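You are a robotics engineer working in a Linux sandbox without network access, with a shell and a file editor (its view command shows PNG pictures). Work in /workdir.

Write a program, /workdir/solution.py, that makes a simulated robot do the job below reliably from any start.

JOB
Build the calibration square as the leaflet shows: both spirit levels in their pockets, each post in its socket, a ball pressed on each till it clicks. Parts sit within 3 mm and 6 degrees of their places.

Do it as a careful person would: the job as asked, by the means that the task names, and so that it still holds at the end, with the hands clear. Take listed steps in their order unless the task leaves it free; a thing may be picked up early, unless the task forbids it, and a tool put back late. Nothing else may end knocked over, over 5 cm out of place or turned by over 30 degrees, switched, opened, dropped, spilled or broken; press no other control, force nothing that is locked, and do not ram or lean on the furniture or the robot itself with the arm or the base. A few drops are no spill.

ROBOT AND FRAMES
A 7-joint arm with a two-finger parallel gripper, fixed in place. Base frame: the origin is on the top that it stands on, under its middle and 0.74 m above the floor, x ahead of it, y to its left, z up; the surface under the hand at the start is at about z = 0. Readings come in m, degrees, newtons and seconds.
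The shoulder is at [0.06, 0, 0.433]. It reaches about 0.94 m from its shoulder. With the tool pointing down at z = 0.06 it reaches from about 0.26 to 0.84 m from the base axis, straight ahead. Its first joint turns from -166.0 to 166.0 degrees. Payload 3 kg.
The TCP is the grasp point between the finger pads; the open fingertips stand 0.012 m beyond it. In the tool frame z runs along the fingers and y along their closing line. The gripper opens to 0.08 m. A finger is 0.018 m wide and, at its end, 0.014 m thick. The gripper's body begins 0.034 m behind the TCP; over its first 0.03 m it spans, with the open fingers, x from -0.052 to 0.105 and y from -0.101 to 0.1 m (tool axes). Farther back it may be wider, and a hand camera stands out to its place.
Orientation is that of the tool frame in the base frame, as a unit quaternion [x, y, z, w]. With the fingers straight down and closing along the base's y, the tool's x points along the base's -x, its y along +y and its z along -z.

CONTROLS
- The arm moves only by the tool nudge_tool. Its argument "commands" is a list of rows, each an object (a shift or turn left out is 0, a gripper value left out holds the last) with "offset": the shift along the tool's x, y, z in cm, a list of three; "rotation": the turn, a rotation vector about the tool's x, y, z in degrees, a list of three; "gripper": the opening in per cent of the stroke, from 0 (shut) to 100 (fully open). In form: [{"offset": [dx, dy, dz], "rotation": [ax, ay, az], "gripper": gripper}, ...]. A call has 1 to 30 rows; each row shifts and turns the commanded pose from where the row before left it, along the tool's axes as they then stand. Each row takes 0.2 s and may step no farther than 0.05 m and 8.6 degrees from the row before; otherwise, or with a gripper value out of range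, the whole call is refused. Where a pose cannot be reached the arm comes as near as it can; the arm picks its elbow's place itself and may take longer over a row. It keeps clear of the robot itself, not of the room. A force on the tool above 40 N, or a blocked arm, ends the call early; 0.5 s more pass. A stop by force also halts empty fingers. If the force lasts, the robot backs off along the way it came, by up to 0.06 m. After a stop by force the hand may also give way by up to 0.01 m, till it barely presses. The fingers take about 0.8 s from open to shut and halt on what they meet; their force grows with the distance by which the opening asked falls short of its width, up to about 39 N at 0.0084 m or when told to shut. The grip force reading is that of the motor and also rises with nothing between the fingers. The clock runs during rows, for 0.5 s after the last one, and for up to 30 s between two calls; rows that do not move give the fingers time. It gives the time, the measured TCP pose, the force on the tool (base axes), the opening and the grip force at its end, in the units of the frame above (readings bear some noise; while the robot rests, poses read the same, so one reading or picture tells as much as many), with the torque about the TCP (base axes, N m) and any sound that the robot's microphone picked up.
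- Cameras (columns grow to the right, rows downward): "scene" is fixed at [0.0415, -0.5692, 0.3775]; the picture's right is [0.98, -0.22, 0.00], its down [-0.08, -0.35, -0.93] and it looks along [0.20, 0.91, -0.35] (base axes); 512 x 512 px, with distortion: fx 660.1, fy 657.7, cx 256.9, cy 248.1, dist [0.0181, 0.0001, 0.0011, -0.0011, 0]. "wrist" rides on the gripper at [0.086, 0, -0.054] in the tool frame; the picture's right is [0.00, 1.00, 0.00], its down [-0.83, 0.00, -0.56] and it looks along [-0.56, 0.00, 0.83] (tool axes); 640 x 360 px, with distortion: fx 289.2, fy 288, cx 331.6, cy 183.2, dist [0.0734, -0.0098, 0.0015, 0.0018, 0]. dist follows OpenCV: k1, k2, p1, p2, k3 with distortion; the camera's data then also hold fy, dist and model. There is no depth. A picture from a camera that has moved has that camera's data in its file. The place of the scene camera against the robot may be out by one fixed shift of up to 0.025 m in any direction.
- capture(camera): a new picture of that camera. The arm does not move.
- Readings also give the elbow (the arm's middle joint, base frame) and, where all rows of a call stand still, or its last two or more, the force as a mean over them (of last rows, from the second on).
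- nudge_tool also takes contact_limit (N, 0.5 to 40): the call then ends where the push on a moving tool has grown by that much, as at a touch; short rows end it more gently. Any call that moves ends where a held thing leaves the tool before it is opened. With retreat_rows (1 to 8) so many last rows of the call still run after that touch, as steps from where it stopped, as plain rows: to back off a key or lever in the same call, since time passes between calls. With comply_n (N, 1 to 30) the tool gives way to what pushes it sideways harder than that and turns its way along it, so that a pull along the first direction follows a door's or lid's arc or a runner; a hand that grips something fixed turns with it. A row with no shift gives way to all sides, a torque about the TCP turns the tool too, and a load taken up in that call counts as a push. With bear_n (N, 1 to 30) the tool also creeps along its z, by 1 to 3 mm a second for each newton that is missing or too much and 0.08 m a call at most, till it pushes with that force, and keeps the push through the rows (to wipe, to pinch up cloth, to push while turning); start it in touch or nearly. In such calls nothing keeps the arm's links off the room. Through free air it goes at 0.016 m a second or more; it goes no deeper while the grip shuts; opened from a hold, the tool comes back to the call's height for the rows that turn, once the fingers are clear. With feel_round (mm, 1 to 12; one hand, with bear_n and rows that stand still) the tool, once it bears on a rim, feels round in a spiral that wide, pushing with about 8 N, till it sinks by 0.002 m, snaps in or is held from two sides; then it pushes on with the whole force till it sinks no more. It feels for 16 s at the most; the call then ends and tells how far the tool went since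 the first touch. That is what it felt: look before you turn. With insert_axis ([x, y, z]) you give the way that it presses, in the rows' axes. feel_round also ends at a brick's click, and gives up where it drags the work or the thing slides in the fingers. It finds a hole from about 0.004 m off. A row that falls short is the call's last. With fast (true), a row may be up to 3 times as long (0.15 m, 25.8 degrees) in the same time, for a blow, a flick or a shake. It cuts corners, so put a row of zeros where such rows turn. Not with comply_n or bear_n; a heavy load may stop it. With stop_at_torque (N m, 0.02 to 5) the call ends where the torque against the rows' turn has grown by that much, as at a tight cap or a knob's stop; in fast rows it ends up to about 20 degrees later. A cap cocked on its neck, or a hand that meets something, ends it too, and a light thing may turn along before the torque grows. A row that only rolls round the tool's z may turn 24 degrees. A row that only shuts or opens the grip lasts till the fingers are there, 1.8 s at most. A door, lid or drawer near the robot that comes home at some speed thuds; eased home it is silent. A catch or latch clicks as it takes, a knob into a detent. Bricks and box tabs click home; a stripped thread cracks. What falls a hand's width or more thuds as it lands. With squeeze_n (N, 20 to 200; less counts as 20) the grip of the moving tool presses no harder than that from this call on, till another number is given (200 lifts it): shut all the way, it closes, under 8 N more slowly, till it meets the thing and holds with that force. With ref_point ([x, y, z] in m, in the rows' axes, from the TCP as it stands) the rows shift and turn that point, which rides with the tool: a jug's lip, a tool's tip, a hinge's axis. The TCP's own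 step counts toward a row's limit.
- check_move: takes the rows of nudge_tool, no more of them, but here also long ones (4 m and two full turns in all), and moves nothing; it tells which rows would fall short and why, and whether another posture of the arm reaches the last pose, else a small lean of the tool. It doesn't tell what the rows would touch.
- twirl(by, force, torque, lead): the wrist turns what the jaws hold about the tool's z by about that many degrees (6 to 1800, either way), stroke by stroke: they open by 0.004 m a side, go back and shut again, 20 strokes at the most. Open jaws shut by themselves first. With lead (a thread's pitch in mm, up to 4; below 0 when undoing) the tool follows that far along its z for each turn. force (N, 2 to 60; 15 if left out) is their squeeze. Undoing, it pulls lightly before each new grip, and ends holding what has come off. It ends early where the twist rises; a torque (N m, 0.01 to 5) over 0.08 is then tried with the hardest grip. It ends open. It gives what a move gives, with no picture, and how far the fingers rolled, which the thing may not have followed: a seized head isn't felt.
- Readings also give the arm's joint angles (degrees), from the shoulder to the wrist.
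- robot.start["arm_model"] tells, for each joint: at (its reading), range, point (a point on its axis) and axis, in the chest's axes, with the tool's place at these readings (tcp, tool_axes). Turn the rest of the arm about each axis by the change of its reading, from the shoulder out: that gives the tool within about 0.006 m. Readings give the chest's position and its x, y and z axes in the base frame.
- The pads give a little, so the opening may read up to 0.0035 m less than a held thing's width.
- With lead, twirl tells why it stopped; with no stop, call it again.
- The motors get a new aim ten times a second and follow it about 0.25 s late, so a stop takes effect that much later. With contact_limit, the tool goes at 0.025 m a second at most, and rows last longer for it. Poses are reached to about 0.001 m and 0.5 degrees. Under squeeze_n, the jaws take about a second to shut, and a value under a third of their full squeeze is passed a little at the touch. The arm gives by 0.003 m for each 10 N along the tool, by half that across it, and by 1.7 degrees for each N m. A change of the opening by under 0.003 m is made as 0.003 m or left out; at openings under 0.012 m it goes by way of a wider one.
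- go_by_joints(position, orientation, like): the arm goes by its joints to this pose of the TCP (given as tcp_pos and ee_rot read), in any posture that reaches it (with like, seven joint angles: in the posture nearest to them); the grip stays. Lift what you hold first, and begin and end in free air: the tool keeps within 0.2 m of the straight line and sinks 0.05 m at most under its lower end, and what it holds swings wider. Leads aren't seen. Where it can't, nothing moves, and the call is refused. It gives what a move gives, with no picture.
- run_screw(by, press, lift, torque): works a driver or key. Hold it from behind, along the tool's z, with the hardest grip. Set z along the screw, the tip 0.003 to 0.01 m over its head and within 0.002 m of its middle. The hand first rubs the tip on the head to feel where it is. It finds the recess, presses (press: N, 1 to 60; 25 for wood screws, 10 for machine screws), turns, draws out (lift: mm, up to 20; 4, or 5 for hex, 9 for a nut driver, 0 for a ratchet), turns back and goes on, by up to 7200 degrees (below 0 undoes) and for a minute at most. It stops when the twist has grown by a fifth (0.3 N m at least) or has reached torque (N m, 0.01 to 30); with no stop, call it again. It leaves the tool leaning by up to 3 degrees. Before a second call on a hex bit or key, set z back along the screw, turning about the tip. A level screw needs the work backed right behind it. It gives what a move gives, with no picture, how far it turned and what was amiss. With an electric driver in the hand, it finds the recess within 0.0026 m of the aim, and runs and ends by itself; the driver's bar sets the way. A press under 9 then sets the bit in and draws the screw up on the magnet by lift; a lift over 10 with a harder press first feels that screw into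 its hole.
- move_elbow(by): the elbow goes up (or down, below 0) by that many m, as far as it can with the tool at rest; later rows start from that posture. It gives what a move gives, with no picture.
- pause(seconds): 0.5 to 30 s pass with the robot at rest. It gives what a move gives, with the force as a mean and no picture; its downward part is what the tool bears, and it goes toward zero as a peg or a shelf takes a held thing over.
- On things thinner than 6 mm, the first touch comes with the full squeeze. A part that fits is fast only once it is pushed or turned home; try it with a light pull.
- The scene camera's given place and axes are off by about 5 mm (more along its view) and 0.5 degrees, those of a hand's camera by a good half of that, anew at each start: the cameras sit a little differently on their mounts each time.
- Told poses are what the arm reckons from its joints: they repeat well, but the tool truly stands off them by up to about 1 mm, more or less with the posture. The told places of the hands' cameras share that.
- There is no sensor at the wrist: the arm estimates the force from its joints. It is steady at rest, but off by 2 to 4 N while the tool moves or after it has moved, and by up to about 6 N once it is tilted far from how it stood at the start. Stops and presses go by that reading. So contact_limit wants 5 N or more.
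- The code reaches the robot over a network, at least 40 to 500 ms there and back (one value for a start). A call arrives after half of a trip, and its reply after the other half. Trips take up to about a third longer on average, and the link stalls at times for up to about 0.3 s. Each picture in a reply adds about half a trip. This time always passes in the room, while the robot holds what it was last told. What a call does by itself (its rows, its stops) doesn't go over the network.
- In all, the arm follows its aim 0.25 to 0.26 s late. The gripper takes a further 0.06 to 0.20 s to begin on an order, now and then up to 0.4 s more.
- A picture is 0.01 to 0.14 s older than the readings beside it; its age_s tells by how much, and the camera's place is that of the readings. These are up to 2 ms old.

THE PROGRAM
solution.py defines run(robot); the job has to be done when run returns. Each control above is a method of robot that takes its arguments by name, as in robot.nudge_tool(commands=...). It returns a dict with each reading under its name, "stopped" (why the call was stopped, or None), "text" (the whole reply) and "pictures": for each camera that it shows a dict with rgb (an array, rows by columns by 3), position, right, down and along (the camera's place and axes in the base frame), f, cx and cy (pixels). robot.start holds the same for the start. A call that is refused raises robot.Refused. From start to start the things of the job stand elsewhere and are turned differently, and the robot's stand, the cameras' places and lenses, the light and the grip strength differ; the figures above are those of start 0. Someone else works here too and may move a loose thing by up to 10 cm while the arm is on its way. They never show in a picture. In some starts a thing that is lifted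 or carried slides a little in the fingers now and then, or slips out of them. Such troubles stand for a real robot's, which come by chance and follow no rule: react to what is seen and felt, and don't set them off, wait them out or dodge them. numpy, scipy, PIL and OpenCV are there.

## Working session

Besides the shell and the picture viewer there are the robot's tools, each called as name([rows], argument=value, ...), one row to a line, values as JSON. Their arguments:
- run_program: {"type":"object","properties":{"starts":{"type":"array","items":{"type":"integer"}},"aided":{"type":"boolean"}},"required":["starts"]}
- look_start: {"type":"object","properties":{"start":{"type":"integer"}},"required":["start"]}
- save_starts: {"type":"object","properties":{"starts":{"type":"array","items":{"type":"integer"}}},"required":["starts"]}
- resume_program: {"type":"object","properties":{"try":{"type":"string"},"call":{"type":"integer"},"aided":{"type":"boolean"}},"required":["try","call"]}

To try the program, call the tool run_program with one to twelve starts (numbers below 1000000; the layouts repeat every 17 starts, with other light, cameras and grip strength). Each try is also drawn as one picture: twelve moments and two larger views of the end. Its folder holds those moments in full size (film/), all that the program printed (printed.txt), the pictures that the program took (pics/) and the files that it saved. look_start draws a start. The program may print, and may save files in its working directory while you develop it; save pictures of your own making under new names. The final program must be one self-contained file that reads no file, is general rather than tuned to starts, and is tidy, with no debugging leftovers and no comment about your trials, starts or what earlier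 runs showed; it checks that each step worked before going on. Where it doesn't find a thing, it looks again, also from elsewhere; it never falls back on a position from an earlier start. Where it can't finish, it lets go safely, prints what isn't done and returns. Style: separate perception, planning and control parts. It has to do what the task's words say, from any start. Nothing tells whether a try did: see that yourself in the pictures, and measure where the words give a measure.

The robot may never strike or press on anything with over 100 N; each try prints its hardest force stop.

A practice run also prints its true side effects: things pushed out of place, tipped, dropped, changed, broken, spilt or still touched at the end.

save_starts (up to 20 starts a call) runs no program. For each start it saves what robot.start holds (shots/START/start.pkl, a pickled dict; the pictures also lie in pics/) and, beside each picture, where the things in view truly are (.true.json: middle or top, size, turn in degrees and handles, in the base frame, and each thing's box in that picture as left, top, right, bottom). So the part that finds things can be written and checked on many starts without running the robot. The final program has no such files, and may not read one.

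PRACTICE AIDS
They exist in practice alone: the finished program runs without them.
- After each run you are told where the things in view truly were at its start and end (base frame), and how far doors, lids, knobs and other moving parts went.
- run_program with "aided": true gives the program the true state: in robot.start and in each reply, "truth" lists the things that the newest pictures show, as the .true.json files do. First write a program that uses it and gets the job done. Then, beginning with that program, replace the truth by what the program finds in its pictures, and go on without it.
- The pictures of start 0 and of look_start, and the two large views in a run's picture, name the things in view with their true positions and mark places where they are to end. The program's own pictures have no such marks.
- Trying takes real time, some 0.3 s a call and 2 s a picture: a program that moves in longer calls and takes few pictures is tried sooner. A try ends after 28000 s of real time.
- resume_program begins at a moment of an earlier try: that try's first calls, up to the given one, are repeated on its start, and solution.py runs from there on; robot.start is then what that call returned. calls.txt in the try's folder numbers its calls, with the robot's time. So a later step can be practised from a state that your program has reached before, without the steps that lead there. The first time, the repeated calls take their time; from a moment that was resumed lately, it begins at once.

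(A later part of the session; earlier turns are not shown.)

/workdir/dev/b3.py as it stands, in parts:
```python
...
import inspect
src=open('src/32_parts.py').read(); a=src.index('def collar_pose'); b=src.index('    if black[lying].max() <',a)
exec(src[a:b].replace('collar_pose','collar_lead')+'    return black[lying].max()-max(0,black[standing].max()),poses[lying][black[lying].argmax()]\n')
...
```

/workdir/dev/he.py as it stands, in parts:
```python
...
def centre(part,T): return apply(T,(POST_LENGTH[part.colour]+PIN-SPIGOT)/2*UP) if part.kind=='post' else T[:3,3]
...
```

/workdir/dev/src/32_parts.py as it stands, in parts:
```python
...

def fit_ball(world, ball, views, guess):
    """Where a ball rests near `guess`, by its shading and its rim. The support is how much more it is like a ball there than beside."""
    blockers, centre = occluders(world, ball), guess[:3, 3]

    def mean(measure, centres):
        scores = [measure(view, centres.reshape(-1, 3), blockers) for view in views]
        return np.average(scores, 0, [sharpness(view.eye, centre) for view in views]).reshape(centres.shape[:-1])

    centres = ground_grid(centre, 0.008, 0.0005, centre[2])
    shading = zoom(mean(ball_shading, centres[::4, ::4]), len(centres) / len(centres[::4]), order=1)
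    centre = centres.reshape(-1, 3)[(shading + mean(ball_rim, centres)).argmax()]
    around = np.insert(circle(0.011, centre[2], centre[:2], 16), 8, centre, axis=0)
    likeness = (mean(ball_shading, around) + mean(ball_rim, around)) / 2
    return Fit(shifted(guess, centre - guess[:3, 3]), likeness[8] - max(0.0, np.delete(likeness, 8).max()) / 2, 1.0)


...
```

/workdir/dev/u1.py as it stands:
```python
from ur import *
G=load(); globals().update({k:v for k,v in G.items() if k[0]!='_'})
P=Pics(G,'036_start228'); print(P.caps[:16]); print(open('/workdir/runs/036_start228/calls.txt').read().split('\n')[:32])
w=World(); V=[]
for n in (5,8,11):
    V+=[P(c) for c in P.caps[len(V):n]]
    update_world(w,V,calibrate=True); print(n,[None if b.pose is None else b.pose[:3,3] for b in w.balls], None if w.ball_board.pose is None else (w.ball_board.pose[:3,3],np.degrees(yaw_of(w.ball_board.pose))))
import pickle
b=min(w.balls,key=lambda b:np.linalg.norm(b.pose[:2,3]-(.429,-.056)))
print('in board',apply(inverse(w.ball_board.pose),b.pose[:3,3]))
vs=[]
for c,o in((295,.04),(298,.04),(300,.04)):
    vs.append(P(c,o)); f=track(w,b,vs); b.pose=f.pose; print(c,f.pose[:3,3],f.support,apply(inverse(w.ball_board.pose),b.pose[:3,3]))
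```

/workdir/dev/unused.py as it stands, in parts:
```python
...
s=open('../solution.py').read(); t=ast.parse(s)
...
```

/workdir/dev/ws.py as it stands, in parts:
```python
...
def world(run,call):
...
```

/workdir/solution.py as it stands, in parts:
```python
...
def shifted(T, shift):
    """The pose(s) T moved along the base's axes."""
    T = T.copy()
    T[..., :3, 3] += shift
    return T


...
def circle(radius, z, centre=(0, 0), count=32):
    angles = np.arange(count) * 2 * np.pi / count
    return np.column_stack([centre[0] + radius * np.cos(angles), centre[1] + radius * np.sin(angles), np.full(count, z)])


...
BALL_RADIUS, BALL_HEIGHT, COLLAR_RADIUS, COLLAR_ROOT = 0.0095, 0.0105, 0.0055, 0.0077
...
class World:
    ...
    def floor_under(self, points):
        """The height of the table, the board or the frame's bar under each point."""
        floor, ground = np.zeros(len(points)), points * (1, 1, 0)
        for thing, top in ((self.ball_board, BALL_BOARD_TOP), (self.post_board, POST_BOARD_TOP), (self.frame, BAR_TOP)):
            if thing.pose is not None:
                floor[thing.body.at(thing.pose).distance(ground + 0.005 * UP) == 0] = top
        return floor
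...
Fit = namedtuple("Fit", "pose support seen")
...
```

View /workdir/dev/a.png

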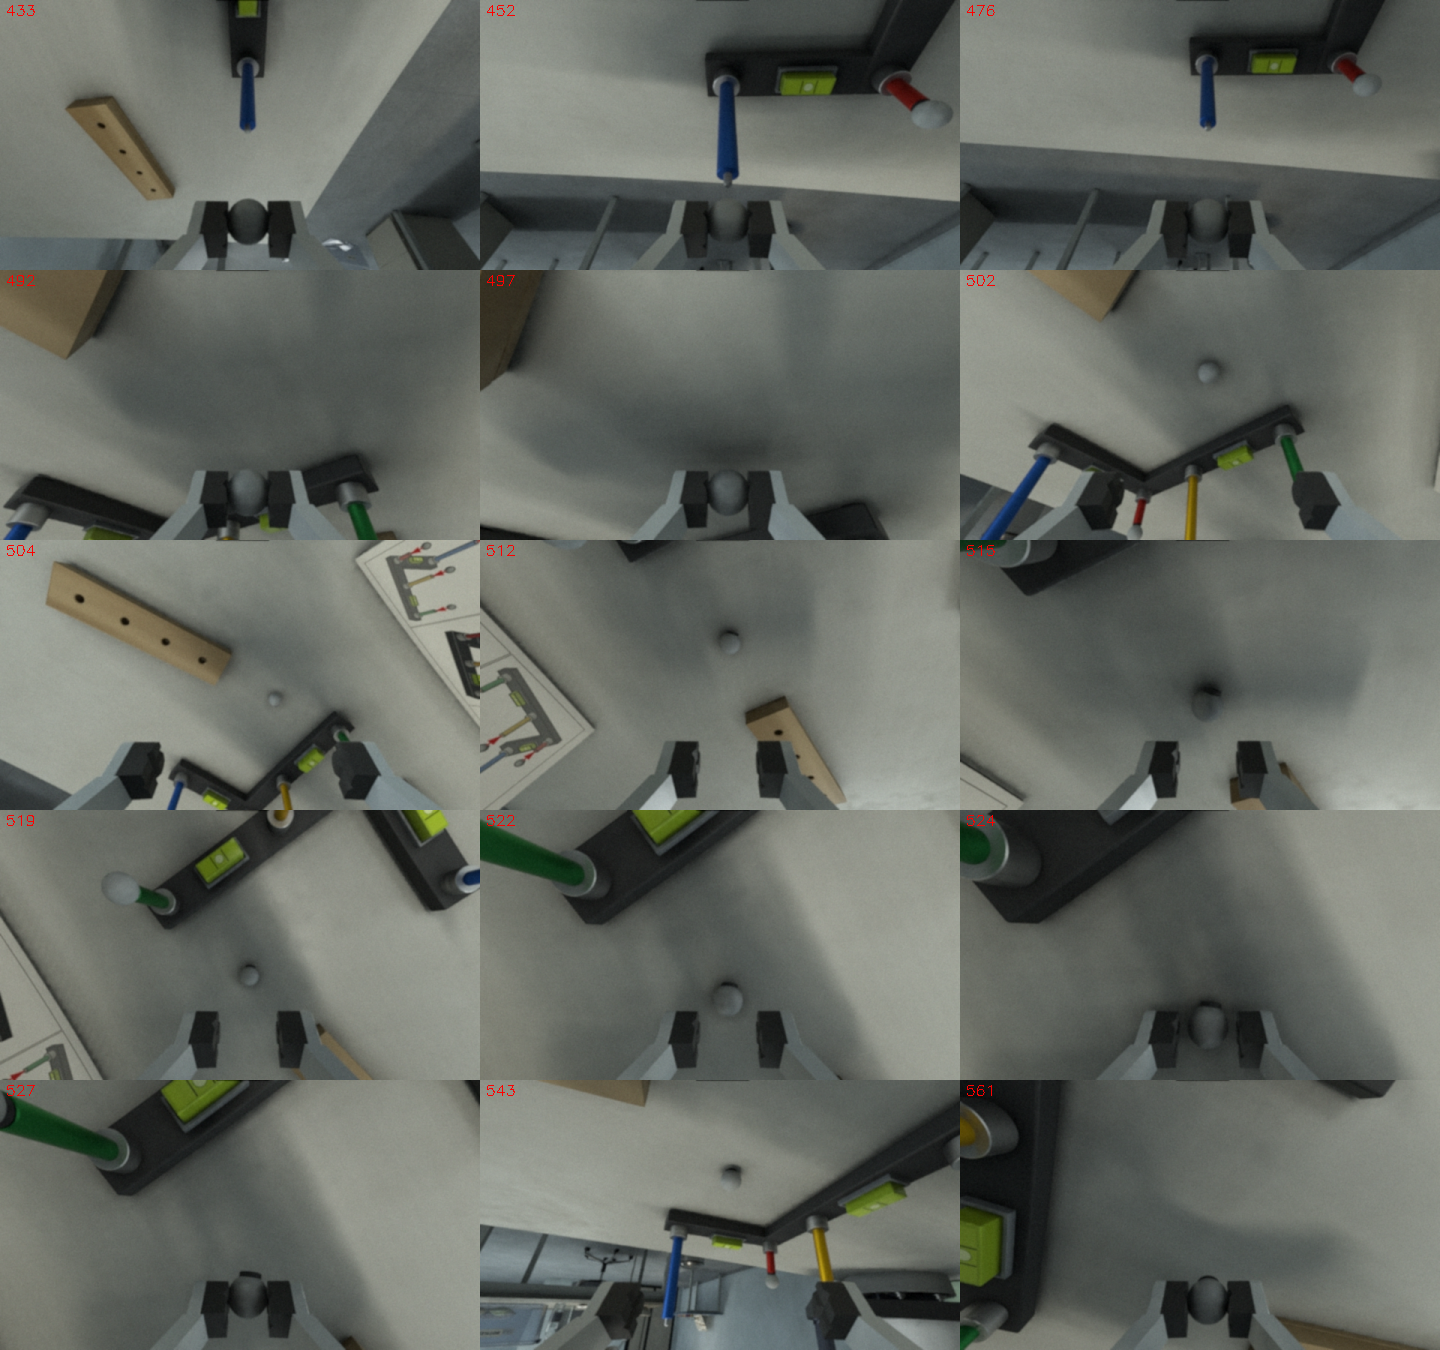

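```bash
cd /workdir/dev; cat o1.txt o2.txt | cut -c1-150 | head -90
```

```text
034_start120 46 fits, 42 true; worst height miss of a true one 0.0007
034_start121 47 fits, 37 true; worst height miss of a true one 0.0009
   call 10 sup 0.43 miss 0.000 err 0.276 [0.288 0.228 0.028] [0.54  0.117 0.01 ]
034_start122 48 fits, 40 true; worst height miss of a true one 0.0002
034_start123 57 fits, 47 true; worst height miss of a true one 0.0010
   call 10 sup 0.44 miss 0.000 err 0.283 [0.576 0.377 0.028] [0.297 0.331 0.01 ]
   call 10 sup 0.41 miss 0.000 err 0.236 [0.435 0.039 0.011] [0.271 0.209 0.01 ]
034_start124 66 fits, 58 true; worst height miss of a true one 0.0012
034_start125 44 fits, 39 true; worst height miss of a true one 0.0002
   call 19 sup 0.42 miss 0.000 err 0.410 [0.744 0.105 0.011] [ 0.388 -0.098  0.022]
032_start110 49 fits, 47 true; worst height miss of a true one 0.0001
032_start111 47 fits, 44 true; worst height miss of a true one 0.0005
032_start112 51 fits, 48 true; worst height miss of a true one 0.0011
   call 10 sup 0.41 miss 0.000 err 0.332 [0.661 0.203 0.028] [0.349 0.092 0.01 ]
032_start113 44 fits, 44 true; worst height miss of a true one 0.0009
032_start114 36 fits, 33 true; worst height miss of a true one 0.0002
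034_start126 41 fits, 40 true; worst height miss of a true one 0.0003
034_start127 75 fits, 74 true; worst height miss of a true one 0.0005
034_start128 50 fits, 42 true; worst height miss of a true one 0.0003
034_start133 67 fits, 58 true; worst height miss of a true one 0.0021
034_start99 42 fits, 38 true; worst height miss of a true one 0.0001
034_start116 43 fits, 35 true; worst height miss of a true one 0.0005
   call 10 sup 0.40 miss 0.000 err 0.197 [0.514 0.24  0.028] [0.679 0.134 0.01 ]
032_start107 91 fits, 80 true; worst height miss of a true one 0.0025
   call 463 sup 0.42 miss 0.000 err 0.046 [ 0.599 -0.285  0.028] [ 0.614 -0.28   0.072]
032_start115 44 fits, 42 true; worst height miss of a true one 0.0009
032_start117 49 fits, 44 true; worst height miss of a true one 0.0004
032_start118 62 fits, 61 true; worst height miss of a true one 0.0021
032_start119 38 fits, 37 true; worst height miss of a true one 0.0005
```

```bash
cd /workdir/dev; cp ../solution.py solution_036.py; python - <<'E'
p='src/32_parts.py'; s=open(p).read()
old='''def fit_ball(world, ball, views, guess):
'''
new='''def is_borne(world, centre):
    """Whether a ball with this centre rests on the table, a board or the frame, and neither floats beside one nor lies in it."""
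    floors = world.floor_under(circle(0.003, 0, centre[:2], 8))
    return np.abs(floors + BALL_HEIGHT - centre[2]).min() < 0.005


def fit_ball(world, ball, views, guess):
'''
assert s.count(old)==1; s=s.replace(old,new)
old='''    return Fit(shifted(guess, centre - guess[:3, 3]), likeness[8] - max(0.0, np.delete(likeness, 8).max()) / 2, 1.0)
'''
new='''    support = likeness[8] - max(0.0, np.delete(likeness, 8).max()) / 2 if is_borne(world, centre) else 0.0
    return Fit(shifted(guess, centre - guess[:3, 3]), support, 1.0)
'''
assert s.count(old)==1; s=s.replace(old,new)
open(p,'w').write(s)
E
OMP_NUM_THREADS=1 python u1.py | tail -7; python build.py; python unused.py; cat src/42_looking.py | head -90
```

```text
5 [array([0.4292, 0.0803, 0.0105]), array([0.3407, 0.1613, 0.0105]), array([ 0.4287, -0.0547,  0.0105]), None] (array([ 0.3818, -0.0446,  0.    ]), np.float64(45.32307563152763))
8 [array([0.4292, 0.0823, 0.0105]), array([0.3412, 0.1613, 0.0105]), array([ 0.4287, -0.0587,  0.0105]), array([ 0.5336, -0.0179,  0.0105])] (array([ 0.3807, -0.0441,  0.0004]), np.float64(44.959638785889574))
11 [array([0.4277, 0.0823, 0.0105]), array([0.3412, 0.1613, 0.0105]), array([ 0.4282, -0.0542,  0.0105]), array([ 0.5336, -0.0164,  0.0105])] (array([ 0.3809, -0.0435,  0.0011]), np.float64(45.00958649277273))
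in board [ 0.0258 -0.0411  0.0094]
295 [ 0.4292 -0.0547  0.0105] 0.5847210947844462 [ 0.0262 -0.0421  0.0094]
298 [ 0.4288 -0.0571  0.0106] 0.5712264388650132 [ 0.0243 -0.0436  0.0095]
300 [ 0.4283 -0.0554  0.0109] 0.5422963159134043 [ 0.0251 -0.042   0.0098]
2361 lines
[]
weigh 1834 ['best']
164 19 121997
# ----- Where to look -----

UNSEEN_ROOM = Boxes.spanning(((-1.2, 1.2), (-1.2, 1.2), (0, 0.28)))
LOOKOUT_HEIGHT = 0.38
FULL_COVER = 1.2

Lookout = namedtuple("Lookout", "tool joints cover")


def obstacles(world):
    """What the arm has to keep clear of; till the tall leaflet is found, that is all the room near the table."""
    return world.solids() if world.leaflet.pose is not None else UNSEEN_ROOM


def hand_boxes(world, opening):
    return PALM + finger_boxes(opening) + (world.hold.body if world.hold else Boxes())


def panorama(tool):
    """Tool poses that turn the camera all round, high over the place where the tool is."""
    position = np.append(tool[:2, 3], max(tool[2, 3], LOOKOUT_HEIGHT))
    heading = np.arctan2(position[1], position[0] - SHOULDER[0])
    return [tool_pose(position, heading + np.radians(turn), np.radians(5)) for turn in (95, 180, 270, 360)]


def cover(view, points, blockers):
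    """How much a view tells of each point on the table."""
    return view.sees(points, blockers, border=12) * np.minimum(sharpness(view.eye, points), 0.6 * FULL_COVER)


def lookout_spots(world, start):
    """Places for the tool that are surely on this side of the wall: before the leaflet, or else over the frame, or else inward of the start."""
    if world.frame.pose is None:
        inward = unit((SHOULDER - start) * (1, 1, 0))
        return np.array([start * (1, 1, 0) + step * inward + z * UP for step in (0, 0.06, 0.12) for z in (LOOKOUT_HEIGHT, LOOKOUT_HEIGHT + 0.1)])
    centre = world.frame.pose[:3, 3]
    reach, heights = (0.2, [LOOKOUT_HEIGHT]) if world.leaflet.pose is None else (0.42, [0.22, 0.34])
    spots = np.vstack([ground_grid(centre, reach, 0.1, z).reshape(-1, 3) for z in heights])
    spots = spots[np.linalg.norm((spots - centre)[:, :2], axis=1) < reach + 0.01]
    return spots if world.leaflet.pose is None else spots[apply(inverse(world.leaflet.pose), spots)[:, 1] < 0]


def lookouts(world, start):
    """Free tool poses from which to view the table, and their joints."""
    spots = lookout_spots(world, start)
    radius = np.linalg.norm((spots - SHOULDER)[:, :2], axis=1)
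    tools = np.array([tool_pose(spot, np.radians(yaw), np.radians(12)) for spot in spots for yaw in range(0, 360, 60)])
    tools = tools[np.repeat((radius > 0.3) & (radius < 0.72), 6)]
    joints, reached = solve_joints(tools)
    free = reached & (body_clearance(joints, hand_boxes(world, STROKE), obstacles(world)) >= ROOMY) & (posture_cost(joints) < 1.5)
    return tools[free], joints[free]


def plan_looks(world, views, hints, joints, count):
    """The next few lookouts: those that add most to what the views tell of the places where things are likely."""
    centre = world.frame.pose[:3, 3] if world.frame.pose is not None else views[0].tool[:3, 3]
    known = np.array([thing.middle for thing in world.things if thing.pose is not None and thing is not world.leaflet] + [centre])
    points = ground_grid(centre, 0.72, 0.04, 0.01).reshape(-1, 3)
    points = points[within_reach(points)]

    def nearness(anchors, width):
        return np.exp(-np.linalg.norm((points[:, None] - anchors)[..., :2], axis=2).min(1) ** 2 / (2 * width ** 2))

    interest = 0.3 * nearness(centre[None], 0.3) + nearness(known, 0.1) + (12 * nearness(np.array(hints), 0.08) if hints else 0)
    doubtful = [part.middle for part in world.parts if part.pose is not None and part.place is None and not hints]
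    points, interest = np.vstack([points, *doubtful]), np.append(interest, np.full(len(doubtful), 12.0))
    if world.leaflet.pose is None:
        points, interest = np.vstack([points, circle(0.38, 0.13, centre[:2])]), np.append(interest, np.full(32, 10.0))
    points, interest = points[interest > 0.05], interest[interest > 0.05]
    blockers = world.tall_solids()
    covered = sum(cover(view, points, blockers) for view in views)
    options = [Lookout(tool, posture, cover(views[0].from_tool(tool), points, blockers)) for tool, posture in zip(*lookouts(world, views[0].tool[:3, 3]))]
    eyes, chosen = [view.eye for view in views], []

    def worth(option):
        eye = (option.tool @ CAMERA_IN_TOOL)[:3, 3]
        gain = interest @ (np.exp(-2 * covered / FULL_COVER) * (1 - np.exp(-2 * option.cover / FULL_COVER)))
        return gain * min(1.0, np.linalg.norm(eyes - eye, axis=1).min() / 0.08) / (1 + 0.04 * np.abs(option.joints - joints).sum())

    while options and len(chosen) < count:
        chosen.append(max(options, key=worth))
        covered, joints = covered + chosen[-1].cover, chosen[-1].joints
        eyes.append((chosen[-1].tool @ CAMERA_IN_TOOL)[:3, 3])
    return chosen
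```

```bash
cd /workdir/dev; python - <<'E'
import glob
for run in ['036_start233','035_start218','036_start227']:
    C=[l.split() for l in open(f'/workdir/runs/{run}/calls.txt')]
    out=[];i=0
    while i<len(C):
        j=i
        while j<len(C) and C[j][3]=='nudge_tool': j+=1
        if j-i>=4: out.append('%s:'%C[i][0]+','.join('%.1f'%(float(C[k][1])-float(C[k-1][1])) for k in range(i,j)))
        i=max(j,i+1)
    print(run); print('  '+'\n  '.join(out))
E
```

```text
036_start233
  242:2.9,1.6,2.3,1.4,1.1,2.3,4.4
  279:3.5,1.2,1.1,1.2,1.2,1.9,4.4
  314:3.5,1.2,1.1,1.2,2.4,4.4
  355:3.6,1.2,1.2,1.1,2.4,4.4
035_start218
  150:2.8,0.7,16.8,2.0
  297:1.9,1.2,1.6,1.3,1.4,1.3,1.4,1.3,1.4,1.3,1.5,1.4,1.3,1.4,1.3,1.4,1.3,1.6,2.0,0.8,0.7,0.8,0.7,2.3,4.0
  350:2.9,0.7,0.8,0.8,0.7,2.5,3.9
  388:2.0,1.1,2.1,0.7,0.8,0.7,0.8,1.5,3.9
  427:3.0,0.8,0.8,0.7,0.8,0.7,1.9,4.0
036_start227
  232:2.7,1.1,3.8,1.3,4.3
  269:2.4,1.5,2.0,1.7,1.8,1.7,1.6,1.7,1.6,1.6,2.1,1.7,1.9,1.6,1.6,1.7,1.9,1.9,2.4,2.3,1.7,2.1
  315:3.6,1.1,1.1,1.1,1.0,1.1,1.1,2.7,4.3
  349:3.5,1.0,1.1,1.7,4.3
  380:3.3,1.1,1.0,1.1,1.1,2.2,4.2
  439:2.3,1.3,3.9,1.6
  477:2.3,1.3,3.9,1.5
  516:3.1,1.2,1.0,1.1,1.0,1.1,2.3,4.2
```

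run_program(starts=[236,237,238,239,240,241,242,243,244,245,246,247])

```text
start 236: the program ran to its end; ended at 1613 s after 874 calls; force stops 3, the hardest at 40 N; side effects: square ball3 on the floor; picture: runs/037_start236/film.png
truly, at the start (base frame, m): calibration frame middle [0.199, -0.317, 0.016], turned -74.0 degrees; spirit level middle [0.105, -0.763, 0.008], turned -136.0 degrees; spirit level middle [0.063, -0.583, 0.008], turned 38.0 degrees; red post middle [0.302, -0.072, 0.032], turned -59.0 degrees; yellow post middle [0.251, 0.014, 0.052], turned -59.0 degrees; green post middle [0.328, -0.115, 0.042], turned -59.0 degrees; blue post middle [0.276, -0.029, 0.062], turned -59.0 degrees; marker ball middle [0.227, -0.521, 0.01], turned -131.0 degrees; marker ball middle [0.276, -0.778, 0.01], turned 34.0 degrees; marker ball middle [0.36, -0.484, 0.01], turned -83.0 degrees; marker ball middle [0.216, -0.647, 0.01], turned 82.0 degrees; ball board middle [0.3, -0.61, 0.009], turned -90.0 degrees
truly, at the end (base frame, m): calibration frame middle [0.199, -0.317, 0.016], turned -74.0 degrees; spirit level middle [0.169, -0.211, 0.026], turned 16.0 degrees; spirit level middle [0.146, -0.382, 0.026], turned 106.0 degrees; red post middle [0.104, -0.23, 0.044], turned -104.0 degrees; yellow post middle [0.13, -0.321, 0.064], turned 165.0 degrees; green post middle [0.164, -0.442, 0.054], turned 90.0 degrees; blue post middle [0.233, -0.193, 0.074], turned -88.0 degrees; marker ball middle [0.104, -0.23, 0.072], turned -115.0 degrees; marker ball middle [0.13, -0.321, 0.112], turned 71.0 degrees; marker ball middle [0.164, -0.442, 0.092], turned 158.0 degrees
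At the level in the short arm: the spirit level is no longer where it was.
At the green post: the green post did not go in.
At the ball on the green post: the ball did not click.
At the ball on the green post: things lie otherwise than planned.
At the ball on the green post: the ball did not click.
Backing off: the ball slipped out of the fingers.
At the ball on the yellow post: the ball is turned otherwise than it seemed.
At the ball on the yellow post: the arm stopped on its way: the held thing left the tool; the commanded pose is now the measured one.
Backing off: the ball slipped out of the fingers.
At the ball on the yellow post: the ball is turned otherwise than it seemed.
At the ball on the yellow post: the ball is turned otherwise than it seemed.
At the ball on the yellow post: the ball is turned otherwise than it seemed.
At the ball on the blue post: no part for it is in reach.
At the ball on the blue post: no part for it is in reach.
At the ball on the blue post: no part for it is in reach.
Not done: the ball on the blue post.

start 237: the program ran to its end; ended at 852 s after 494 calls; force stops 0; side effects: none; picture: runs/037_start237/film.png
truly, at the start (base frame, m): calibration frame middle [0.439, 0.049, 0.016], turned -111.0 degrees; spirit level middle [0.638, -0.003, 0.008], turned 26.0 degrees; spirit level middle [0.826, 0.009, 0.008], turned -49.0 degrees; red post middle [0.269, 0.315, 0.032], turned -2.0 degrees; yellow post middle [0.169, 0.319, 0.052], turned -2.0 degrees; green post middle [0.318, 0.313, 0.042], turned -2.0 degrees; blue post middle [0.219, 0.317, 0.062], turned -2.0 degrees; marker ball middle [0.748, 0.214, 0.022], turned -14.0 degrees; marker ball middle [0.835, 0.316, 0.01], turned 72.0 degrees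; marker ball middle [0.427, 0.327, 0.01], turned -177.0 degrees; marker ball middle [0.651, 0.333, 0.01], turned 67.0 degrees; leaflet middle [0.445, 0.492, 0.133], turned 7.0 degrees; post board middle [0.244, 0.316, 0.01], turned -2.0 degrees
truly, at the end (base frame, m): calibration frame middle [0.439, 0.049, 0.016], turned -111.0 degrees; spirit level middle [0.359, 0.028, 0.026], turned 69.0 degrees; spirit level middle [0.479, 0.151, 0.026], turned 159.0 degrees; red post middle [0.415, 0.175, 0.044], turned 67.0 degrees; yellow post middle [0.381, 0.087, 0.064], turned -81.0 degrees; green post middle [0.336, -0.03, 0.054], turned -52.0 degrees; blue post middle [0.542, 0.127, 0.074], turned 156.0 degrees; marker ball middle [0.381, 0.087, 0.112], turned -109.0 degrees; marker ball middle [0.542, 0.127, 0.132], turned 34.0 degrees; marker ball middle [0.336, -0.03, 0.092], turned 72.0 degrees; marker ball middle [0.415, 0.175, 0.072], turned 77.0 degrees; post board middle [0.245, 0.315, 0.01], turned -2.0 degrees; leaflet middle [0.445, 0.492, 0.133], turned 7.0 degrees; ball board middle [0.704, 0.209, 0.009], turned -7.0 degrees
At the ball on the blue post: the ball is turned otherwise than it seemed.

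start 238: the program ran to its end; ended at 634 s after 422 calls; force stops 0; side effects: none; picture: runs/037_start238/film.png
truly, at the start (base frame, m): calibration frame middle [0.214, 0.32, 0.016], turned -150.0 degrees; spirit level middle [0.158, 0.09, 0.008], turned 156.0 degrees; spirit level middle [0.228, 0.13, 0.008], turned 123.0 degrees; red post middle [0.282, 0.583, 0.032], turned -110.0 degrees; yellow post middle [0.316, 0.677, 0.052], turned -110.0 degrees; green post middle [0.265, 0.536, 0.042], turned -110.0 degrees; blue post middle [0.299, 0.63, 0.062], turned -110.0 degrees; marker ball middle [0.344, -0.079, 0.01], turned 83.0 degrees; marker ball middle [0.374, 0.046, 0.01], turned 158.0 degrees; ball board middle [0.3, 0.04, 0.009], turned -90.0 degrees; leaflet middle [0.535, 0.384, 0.133], turned -87.0 degrees
truly, at the end (base frame, m): calibration frame middle [0.214, 0.32, 0.016], turned -150.0 degrees; spirit level middle [0.31, 0.375, 0.026], turned 120.0 degrees; spirit level middle [0.138, 0.354, 0.026], turned -151.0 degrees; red post middle [0.275, 0.434, 0.044], turned 98.0 degrees; yellow post middle [0.193, 0.386, 0.064], turned -112.0 degrees; green post middle [0.085, 0.324, 0.054], turned -100.0 degrees; blue post middle [0.343, 0.317, 0.074], turned 71.0 degrees; marker ball middle [0.085, 0.324, 0.092], turned -139.0 degrees; marker ball middle [0.193, 0.386, 0.112], turned -37.0 degrees; marker ball middle [0.343, 0.317, 0.132], turned -115.0 degrees; marker ball middle [0.275, 0.434, 0.072], turned -82.0 degrees; post board middle [0.291, 0.607, 0.01], turned -110.0 degrees; leaflet middle [0.535, 0.384, 0.133], turned -87.0 degrees; ball board middle [0.3, 0.04, 0.009], turned -90.0 degrees
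At the level in the short arm: the arm cannot go down here.
At the level in the short arm: the arm cannot go down here.
At the level in the short arm: the arm cannot go down here.
At the green post: the green post slipped out of the fingers.

start 239: the program ran to its end; ended at 527 s after 351 calls; force stops 0; side effects: none; picture: runs/037_start239/film.png
truly, at the start (base frame, m): calibration frame middle [0.414, 0.106, 0.016], turned -104.0 degrees; spirit level middle [0.377, 0.28, 0.008], turned -3.0 degrees; spirit level middle [0.617, 0.376, 0.008], turned -102.0 degrees; red post middle [0.314, 0.333, 0.032], turned 2.0 degrees; yellow post middle [0.214, 0.329, 0.052], turned 2.0 degrees; green post middle [0.363, 0.334, 0.042], turned 2.0 degrees; blue post middle [0.264, 0.331, 0.062], turned 2.0 degrees; marker ball middle [0.766, 0.31, 0.022], turned -54.0 degrees; marker ball middle [0.799, 0.18, 0.01], turned 27.0 degrees; marker ball middle [0.542, 0.325, 0.01], turned 81.0 degrees; marker ball middle [0.618, 0.134, 0.01], turned -172.0 degrees; leaflet middle [0.413, 0.532, 0.133], turned 3.0 degrees; post board middle [0.289, 0.332, 0.01], turned 2.0 degrees
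truly, at the end (base frame, m): calibration frame middle [0.413, 0.106, 0.016], turned -104.0 degrees; spirit level middle [0.44, 0.212, 0.026], turned -14.0 degrees; spirit level middle [0.336, 0.076, 0.026], turned -105.0 degrees; red post middle [0.374, 0.229, 0.044], turned 81.0 degrees; yellow post middle [0.351, 0.137, 0.064], turned 5.0 degrees; green post middle [0.321, 0.015, 0.054], turned -12.0 degrees; blue post middle [0.505, 0.197, 0.074], turned 154.0 degrees; marker ball middle [0.505, 0.197, 0.132], turned 97.0 degrees; marker ball middle [0.374, 0.229, 0.072], turned -92.0 degrees; marker ball middle [0.351, 0.137, 0.112], turned 39.0 degrees; marker ball middle [0.321, 0.015, 0.092], turned 159.0 degrees; post board middle [0.289, 0.33, 0.01], turned 1.0 degrees

start 240: the program ran to its end; ended at 447 s after 349 calls; force stops 0; side effects: none; picture: runs/037_start240/film.png
truly, at the start (base frame, m): calibration frame middle [0.357, 0.214, 0.016], turned -83.0 degrees; spirit level middle [0.519, 0.185, 0.008], turned 40.0 degrees; spirit level middle [0.672, 0.163, 0.008], turned 91.0 degrees; red post middle [0.136, 0.415, 0.032], turned -35.0 degrees; yellow post middle [0.054, 0.472, 0.052], turned -35.0 degrees; green post middle [0.177, 0.387, 0.042], turned -35.0 degrees; blue post middle [0.095, 0.444, 0.062], turned -35.0 degrees; marker ball middle [0.756, 0.175, 0.01], turned -37.0 degrees; marker ball middle [0.628, 0.118, 0.01], turned 165.0 degrees; marker ball middle [0.54, 0.117, 0.01], turned -43.0 degrees; marker ball middle [0.553, 0.379, 0.01], turned 141.0 degrees; post board middle [0.115, 0.43, 0.01], turned -35.0 degrees; leaflet middle [0.501, 0.524, 0.133], turned -4.0 degrees
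truly, at the end (base frame, m): calibration frame middle [0.357, 0.214, 0.016], turned -83.0 degrees; spirit level middle [0.344, 0.323, 0.026], turned -172.0 degrees; spirit level middle [0.295, 0.158, 0.026], turned 96.0 degrees; red post middle [0.277, 0.315, 0.044], turned 167.0 degrees; yellow post middle [0.288, 0.221, 0.064], turned -12.0 degrees; green post middle [0.303, 0.097, 0.054], turned -57.0 degrees; blue post middle [0.411, 0.332, 0.074], turned -162.0 degrees; marker ball middle [0.277, 0.315, 0.072], turned -135.0 degrees; marker ball middle [0.303, 0.097, 0.092], turned 157.0 degrees; marker ball middle [0.288, 0.221, 0.112], turned -51.0 degrees; marker ball middle [0.411, 0.332, 0.132], turned 59.0 degrees; post board middle [0.115, 0.429, 0.01], turned -35.0 degrees; leaflet middle [0.501, 0.524, 0.133], turned -4.0 degrees

start 241: the program ran to its end; ended at 498 s after 369 calls; force stops 0; side effects: none; picture: runs/037_start241/film.png
truly, at the start (base frame, m): calibration frame middle [0.102, -0.267, 0.016], turned -163.0 degrees; spirit level middle [0.062, -0.704, 0.008], turned -143.0 degrees; spirit level middle [0.159, -0.63, 0.008], turned -110.0 degrees; red post middle [0.287, -0.028, 0.032], turned -122.0 degrees; yellow post middle [0.34, 0.057, 0.052], turned -122.0 degrees; green post middle [0.261, -0.07, 0.042], turned -122.0 degrees; blue post middle [0.314, 0.015, 0.062], turned -122.0 degrees; marker ball middle [0.322, -0.268, 0.01], turned 86.0 degrees; marker ball middle [0.245, -0.645, 0.01], turned -118.0 degrees; marker ball middle [0.251, -0.719, 0.01], turned -177.0 degrees; marker ball middle [0.375, -0.359, 0.01], turned -33.0 degrees; leaflet middle [0.53, -0.29, 0.133], turned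 -88.0 degrees; post board middle [0.301, -0.007, 0.01], turned -122.0 degrees
truly, at the end (base frame, m): calibration frame middle [0.102, -0.267, 0.016], turned -163.0 degrees; spirit level middle [0.207, -0.235, 0.026], turned -72.0 degrees; spirit level middle [0.036, -0.217, 0.026], turned 18.0 degrees; red post middle [0.187, -0.17, 0.044], turned -91.0 degrees; yellow post middle [0.096, -0.198, 0.064], turned 150.0 degrees; green post middle [-0.023, -0.235, 0.054], turned 139.0 degrees; blue post middle [0.227, -0.299, 0.074], turned 178.0 degrees; marker ball middle [0.187, -0.17, 0.072], turned 72.0 degrees; marker ball middle [0.096, -0.198, 0.112], turned -56.0 degrees; marker ball middle [-0.023, -0.235, 0.092], turned -129.0 degrees; marker ball middle [0.227, -0.299, 0.132], turned -31.0 degrees; ball board middle [0.3, -0.61, 0.009], turned -90.0 degrees; leaflet middle [0.53, -0.29, 0.133], turned -88.0 degrees

start 242: the program ran to its end; ended at 552 s after 356 calls; force stops 0; side effects: none; picture: runs/037_start242/film.png
truly, at the start (base frame, m): calibration frame middle [0.49, 0.286, 0.016], turned -105.0 degrees; spirit level middle [0.04, 0.327, 0.008], turned -44.0 degrees; spirit level middle [0.148, 0.306, 0.008], turned -172.0 degrees; red post middle [0.784, 0.273, 0.032], turned 148.0 degrees; yellow post middle [0.869, 0.22, 0.052], turned 148.0 degrees; green post middle [0.742, 0.299, 0.042], turned 148.0 degrees; blue post middle [0.827, 0.247, 0.062], turned 148.0 degrees; marker ball middle [0.297, 0.331, 0.01], turned 164.0 degrees; marker ball middle [0.283, 0.28, 0.01], turned 74.0 degrees; marker ball middle [0.117, 0.267, 0.01], turned 34.0 degrees; marker ball middle [0.271, 0.209, 0.01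], turned -23.0 degrees; ball board middle [0.19, 0.15, 0.009], turned 180.0 degrees
truly, at the end (base frame, m): calibration frame middle [0.49, 0.286, 0.016], turned -105.0 degrees; spirit level middle [0.413, 0.258, 0.026], turned -105.0 degrees; spirit level middle [0.52, 0.392, 0.026], turned -15.0 degrees; red post middle [0.454, 0.41, 0.044], turned 11.0 degrees; yellow post middle [0.429, 0.318, 0.064], turned 13.0 degrees; green post middle [0.396, 0.198, 0.054], turned -17.0 degrees; blue post middle [0.585, 0.374, 0.074], turned -18.0 degrees; marker ball middle [0.454, 0.41, 0.072], turned 14.0 degrees; marker ball middle [0.396, 0.198, 0.092], turned 178.0 degrees; marker ball middle [0.585, 0.374, 0.132], turned -71.0 degrees; marker ball middle [0.429, 0.318, 0.112], turned 22.0 degrees; leaflet middle [0.59, -0.053, 0.133], turned 168.0 degrees; post board middle [0.806, 0.259, 0.01], turned 148.0 degrees

start 243: the program ran to its end; ended at 694 s after 475 calls; force stops 0; side effects: none; picture: runs/037_start243/film.png
truly, at the start (base frame, m): calibration frame middle [0.532, -0.18, 0.016], turned 98.0 degrees; spirit level middle [0.233, -0.23, 0.008], turned 38.0 degrees; spirit level middle [0.242, -0.117, 0.008], turned -135.0 degrees; red post middle [0.774, -0.187, 0.032], turned -155.0 degrees; yellow post middle [0.865, -0.145, 0.052], turned -155.0 degrees; green post middle [0.729, -0.208, 0.042], turned -155.0 degrees; blue post middle [0.82, -0.166, 0.062], turned -155.0 degrees; marker ball middle [0.103, -0.27, 0.01], turned 119.0 degrees; marker ball middle [0.183, -0.237, 0.01], turned -121.0 degrees; marker ball middle [0.363, -0.375, 0.009], turned -140.0 degrees; marker ball middle [0.133, -0.371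, 0.01], turned -12.0 degrees; ball board middle [0.283, -0.324, 0.009], turned -175.0 degrees; leaflet middle [0.52, -0.486, 0.133], turned 179.0 degrees; post board middle [0.797, -0.177, 0.01], turned -155.0 degrees
truly, at the end (base frame, m): calibration frame middle [0.532, -0.18, 0.016], turned 98.0 degrees; spirit level middle [0.592, -0.124, 0.026], turned 99.0 degrees; spirit level middle [0.546, -0.29, 0.026], turned -172.0 degrees; red post middle [0.613, -0.28, 0.044], turned -56.0 degrees; yellow post middle [0.601, -0.186, 0.064], turned -8.0 degrees; green post middle [0.584, -0.062, 0.054], turned -26.0 degrees; blue post middle [0.48, -0.298, 0.074], turned 28.0 degrees; marker ball middle [0.584, -0.062, 0.092], turned -158.0 degrees; marker ball middle [0.601, -0.186, 0.112], turned -49.0 degrees; marker ball middle [0.48, -0.298, 0.132], turned -14.0 degrees; marker ball middle [0.613, -0.28, 0.072], turned 103.0 degrees; post board middle [0.797, -0.177, 0.01], turned -155.0 degrees
At the blue post: things lie otherwise than planned.
At the blue post: things lie otherwise than planned.

start 244: the program ran to its end; ended at 486 s after 382 calls; force stops 0; side effects: none; picture: runs/037_start244/film.png
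truly, at the start (base frame, m): calibration frame middle [0.501, 0.084, 0.016], turned -133.0 degrees; spirit level middle [0.163, -0.189, 0.008], turned 147.0 degrees; spirit level middle [0.291, 0.004, 0.008], turned -91.0 degrees; red post middle [0.675, 0.308, 0.032], turned -159.0 degrees; yellow post middle [0.768, 0.344, 0.052], turned -159.0 degrees; green post middle [0.628, 0.29, 0.042], turned -159.0 degrees; blue post middle [0.722, 0.326, 0.062], turned -159.0 degrees; marker ball middle [0.242, -0.231, 0.01], turned 24.0 degrees; marker ball middle [0.201, -0.149, 0.01], turned 49.0 degrees; marker ball middle [0.29, 0.05, 0.01], turned -61.0 degrees; marker ball middle [0.388, -0.098, 0.022], turned -158.0 degrees; leaflet middle [0.668, -0.059, 0.133], turned -138.0 degrees; ball board middle [0.341, -0.134, 0.009], turned -128.0 degrees; post board middle [0.698, 0.317, 0.01], turned -159.0 degrees
truly, at the end (base frame, m): calibration frame middle [0.501, 0.084, 0.016], turned -133.0 degrees; spirit level middle [0.419, 0.095, 0.026], turned -133.0 degrees; spirit level middle [0.576, 0.164, 0.026], turned -43.0 degrees; red post middle [0.527, 0.21, 0.044], turned 68.0 degrees; yellow post middle [0.462, 0.141, 0.064], turned 7.0 degrees; green post middle [0.377, 0.049, 0.054], turned -175.0 degrees; blue post middle [0.626, 0.118, 0.074], turned 84.0 degrees; marker ball middle [0.527, 0.21, 0.072], turned 160.0 degrees; marker ball middle [0.626, 0.118, 0.132], turned 80.0 degrees; marker ball middle [0.377, 0.049, 0.092], turned -45.0 degrees; marker ball middle [0.462, 0.141, 0.112], turned 145.0 degrees; leaflet middle [0.668, -0.059, 0.133], turned -138.0 degrees; post board middle [0.698, 0.317, 0.01], turned -159.0 degrees

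start 245: the program ran to its end; ended at 648 s after 431 calls; force stops 0; side effects: none; picture: runs/037_start245/film.png
truly, at the start (base frame, m): calibration frame middle [0.533, 0.269, 0.016], turned -38.0 degrees; spirit level middle [0.441, 0.141, 0.008], turned 65.0 degrees; spirit level middle [0.257, -0.151, 0.008], turned 114.0 degrees; red post middle [0.713, 0.384, 0.032], turned -119.0 degrees; yellow post middle [0.762, 0.472, 0.052], turned -119.0 degrees; green post middle [0.689, 0.341, 0.042], turned -119.0 degrees; blue post middle [0.738, 0.428, 0.062], turned -119.0 degrees; marker ball middle [0.429, -0.056, 0.01], turned 114.0 degrees; marker ball middle [0.534, -0.015, 0.01], turned -132.0 degrees; marker ball middle [0.429, 0.082, 0.01], turned -102.0 degrees; marker ball middle [0.342, 0.16, 0.01], turned 38.0 degrees; ball board middle [0.382, -0.043, 0.009], turned -135.0 degrees; leaflet middle [0.72, -0.054, 0.133], turned -136.0 degrees
truly, at the end (base frame, m): calibration frame middle [0.533, 0.269, 0.016], turned -38.0 degrees; spirit level middle [0.529, 0.187, 0.026], turned -38.0 degrees; spirit level middle [0.446, 0.337, 0.026], turned -128.0 degrees; red post middle [0.404, 0.284, 0.044], turned 42.0 degrees; yellow post middle [0.48, 0.225, 0.064], turned 35.0 degrees; green post middle [0.579, 0.149, 0.054], turned 68.0 degrees; blue post middle [0.487, 0.39, 0.074], turned 70.0 degrees; marker ball middle [0.48, 0.225, 0.112], turned 31.0 degrees; marker ball middle [0.579, 0.149, 0.092], turned -110.0 degrees; marker ball middle [0.404, 0.284, 0.072], turned 159.0 degrees; marker ball middle [0.487, 0.39, 0.132], turned -1.0 degrees; ball board middle [0.382, -0.043, 0.009], turned -135.0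 degrees
At the level in the long arm: the spirit level is no longer where it was.
At the red post: the red post slipped out of the fingers.

start 246: the program ran to its end; ended at 645 s after 377 calls; force stops 0; side effects: none; picture: runs/037_start246/film.png
truly, at the start (base frame, m): calibration frame middle [0.473, -0.202, 0.016], turned 101.0 degrees; spirit level middle [0.774, -0.258, 0.008], turned -10.0 degrees; spirit level middle [0.825, -0.341, 0.008], turned 156.0 degrees; red post middle [0.246, -0.21, 0.032], turned -22.0 degrees; yellow post middle [0.153, -0.173, 0.052], turned -22.0 degrees; green post middle [0.292, -0.228, 0.042], turned -22.0 degrees; blue post middle [0.199, -0.191, 0.062], turned -22.0 degrees; marker ball middle [0.827, -0.275, 0.01], turned -106.0 degrees; marker ball middle [0.822, -0.162, 0.01], turned -101.0 degrees; marker ball middle [0.702, -0.051, 0.01], turned 124.0 degrees; marker ball middle [0.707, -0.094, 0.022], turned -121.0 degrees; post board middle [0.223, -0.2, 0.01], turned -22.0 degrees
truly, at the end (base frame, m): calibration frame middle [0.473, -0.202, 0.016], turned 101.0 degrees; spirit level middle [0.53, -0.142, 0.026], turned -79.0 degrees; spirit level middle [0.493, -0.31, 0.026], turned 11.0 degrees; red post middle [0.561, -0.297, 0.044], turned 4.0 degrees; yellow post middle [0.542, -0.204, 0.064], turned 79.0 degrees; green post middle [0.518, -0.081, 0.054], turned -175.0 degrees; blue post middle [0.428, -0.322, 0.074], turned 4.0 degrees; marker ball middle [0.542, -0.204, 0.112], turned 101.0 degrees; marker ball middle [0.518, -0.081, 0.092], turned 106.0 degrees; marker ball middle [0.561, -0.297, 0.072], turned -44.0 degrees; marker ball middle [0.428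, -0.322, 0.132], turned 176.0 degrees; leaflet middle [0.453, 0.154, 0.133], turned -3.0 degrees; post board middle [0.223, -0.2, 0.01], turned -21.0 degrees; ball board middle [0.76, -0.1, 0.009], turned 0.0 degrees

start 247: the program ran to its end; ended at 687 s after 385 calls; force stops 0; side effects: none; picture: runs/037_start247/film.png
truly, at the start (base frame, m): calibration frame middle [0.479, 0.268, 0.016], turned 115.0 degrees; spirit level middle [0.432, -0.149, 0.008], turned 67.0 degrees; spirit level middle [0.371, 0.112, 0.008], turned 48.0 degrees; red post middle [0.642, 0.417, 0.032], turned -167.0 degrees; yellow post middle [0.739, 0.439, 0.052], turned -167.0 degrees; green post middle [0.593, 0.405, 0.042], turned -167.0 degrees; blue post middle [0.691, 0.428, 0.062], turned -167.0 degrees; marker ball middle [0.255, -0.084, 0.01], turned 5.0 degrees; marker ball middle [0.582, 0.063, 0.01], turned 117.0 degrees; marker ball middle [0.276, -0.035, 0.01], turned -66.0 degrees; marker ball middle [0.395, 0.025, 0.01], turned 147.0 degrees; leaflet middle [0.716, 0.012, 0.133], turned -135.0 degrees; ball board middle [0.382, -0.043, 0.009], turned -135.0 degrees
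truly, at the end (base frame, m): calibration frame middle [0.479, 0.268, 0.016], turned 115.0 degrees; spirit level middle [0.525, 0.168, 0.026], turned -155.0 degrees; spirit level middle [0.519, 0.34, 0.026], turned -65.0 degrees; red post middle [0.587, 0.197, 0.044], turned -8.0 degrees; yellow post middle [0.546, 0.284, 0.064], turned 11.0 degrees; green post middle [0.493, 0.397, 0.054], turned -19.0 degrees; blue post middle [0.464, 0.14, 0.074], turned -124.0 degrees; marker ball middle [0.546, 0.284, 0.112], turned 75.0 degrees; marker ball middle [0.464, 0.14, 0.132], turned -172.0 degrees; marker ball middle [0.493, 0.397, 0.092], turned -26.0 degrees; marker ball middle [0.587, 0.197, 0.072], turned -128.0 degrees; post board middle [0.666, 0.423, 0.01], turned -167.0 degrees
At the ball on the red post: the ball is no longer where it was.
```

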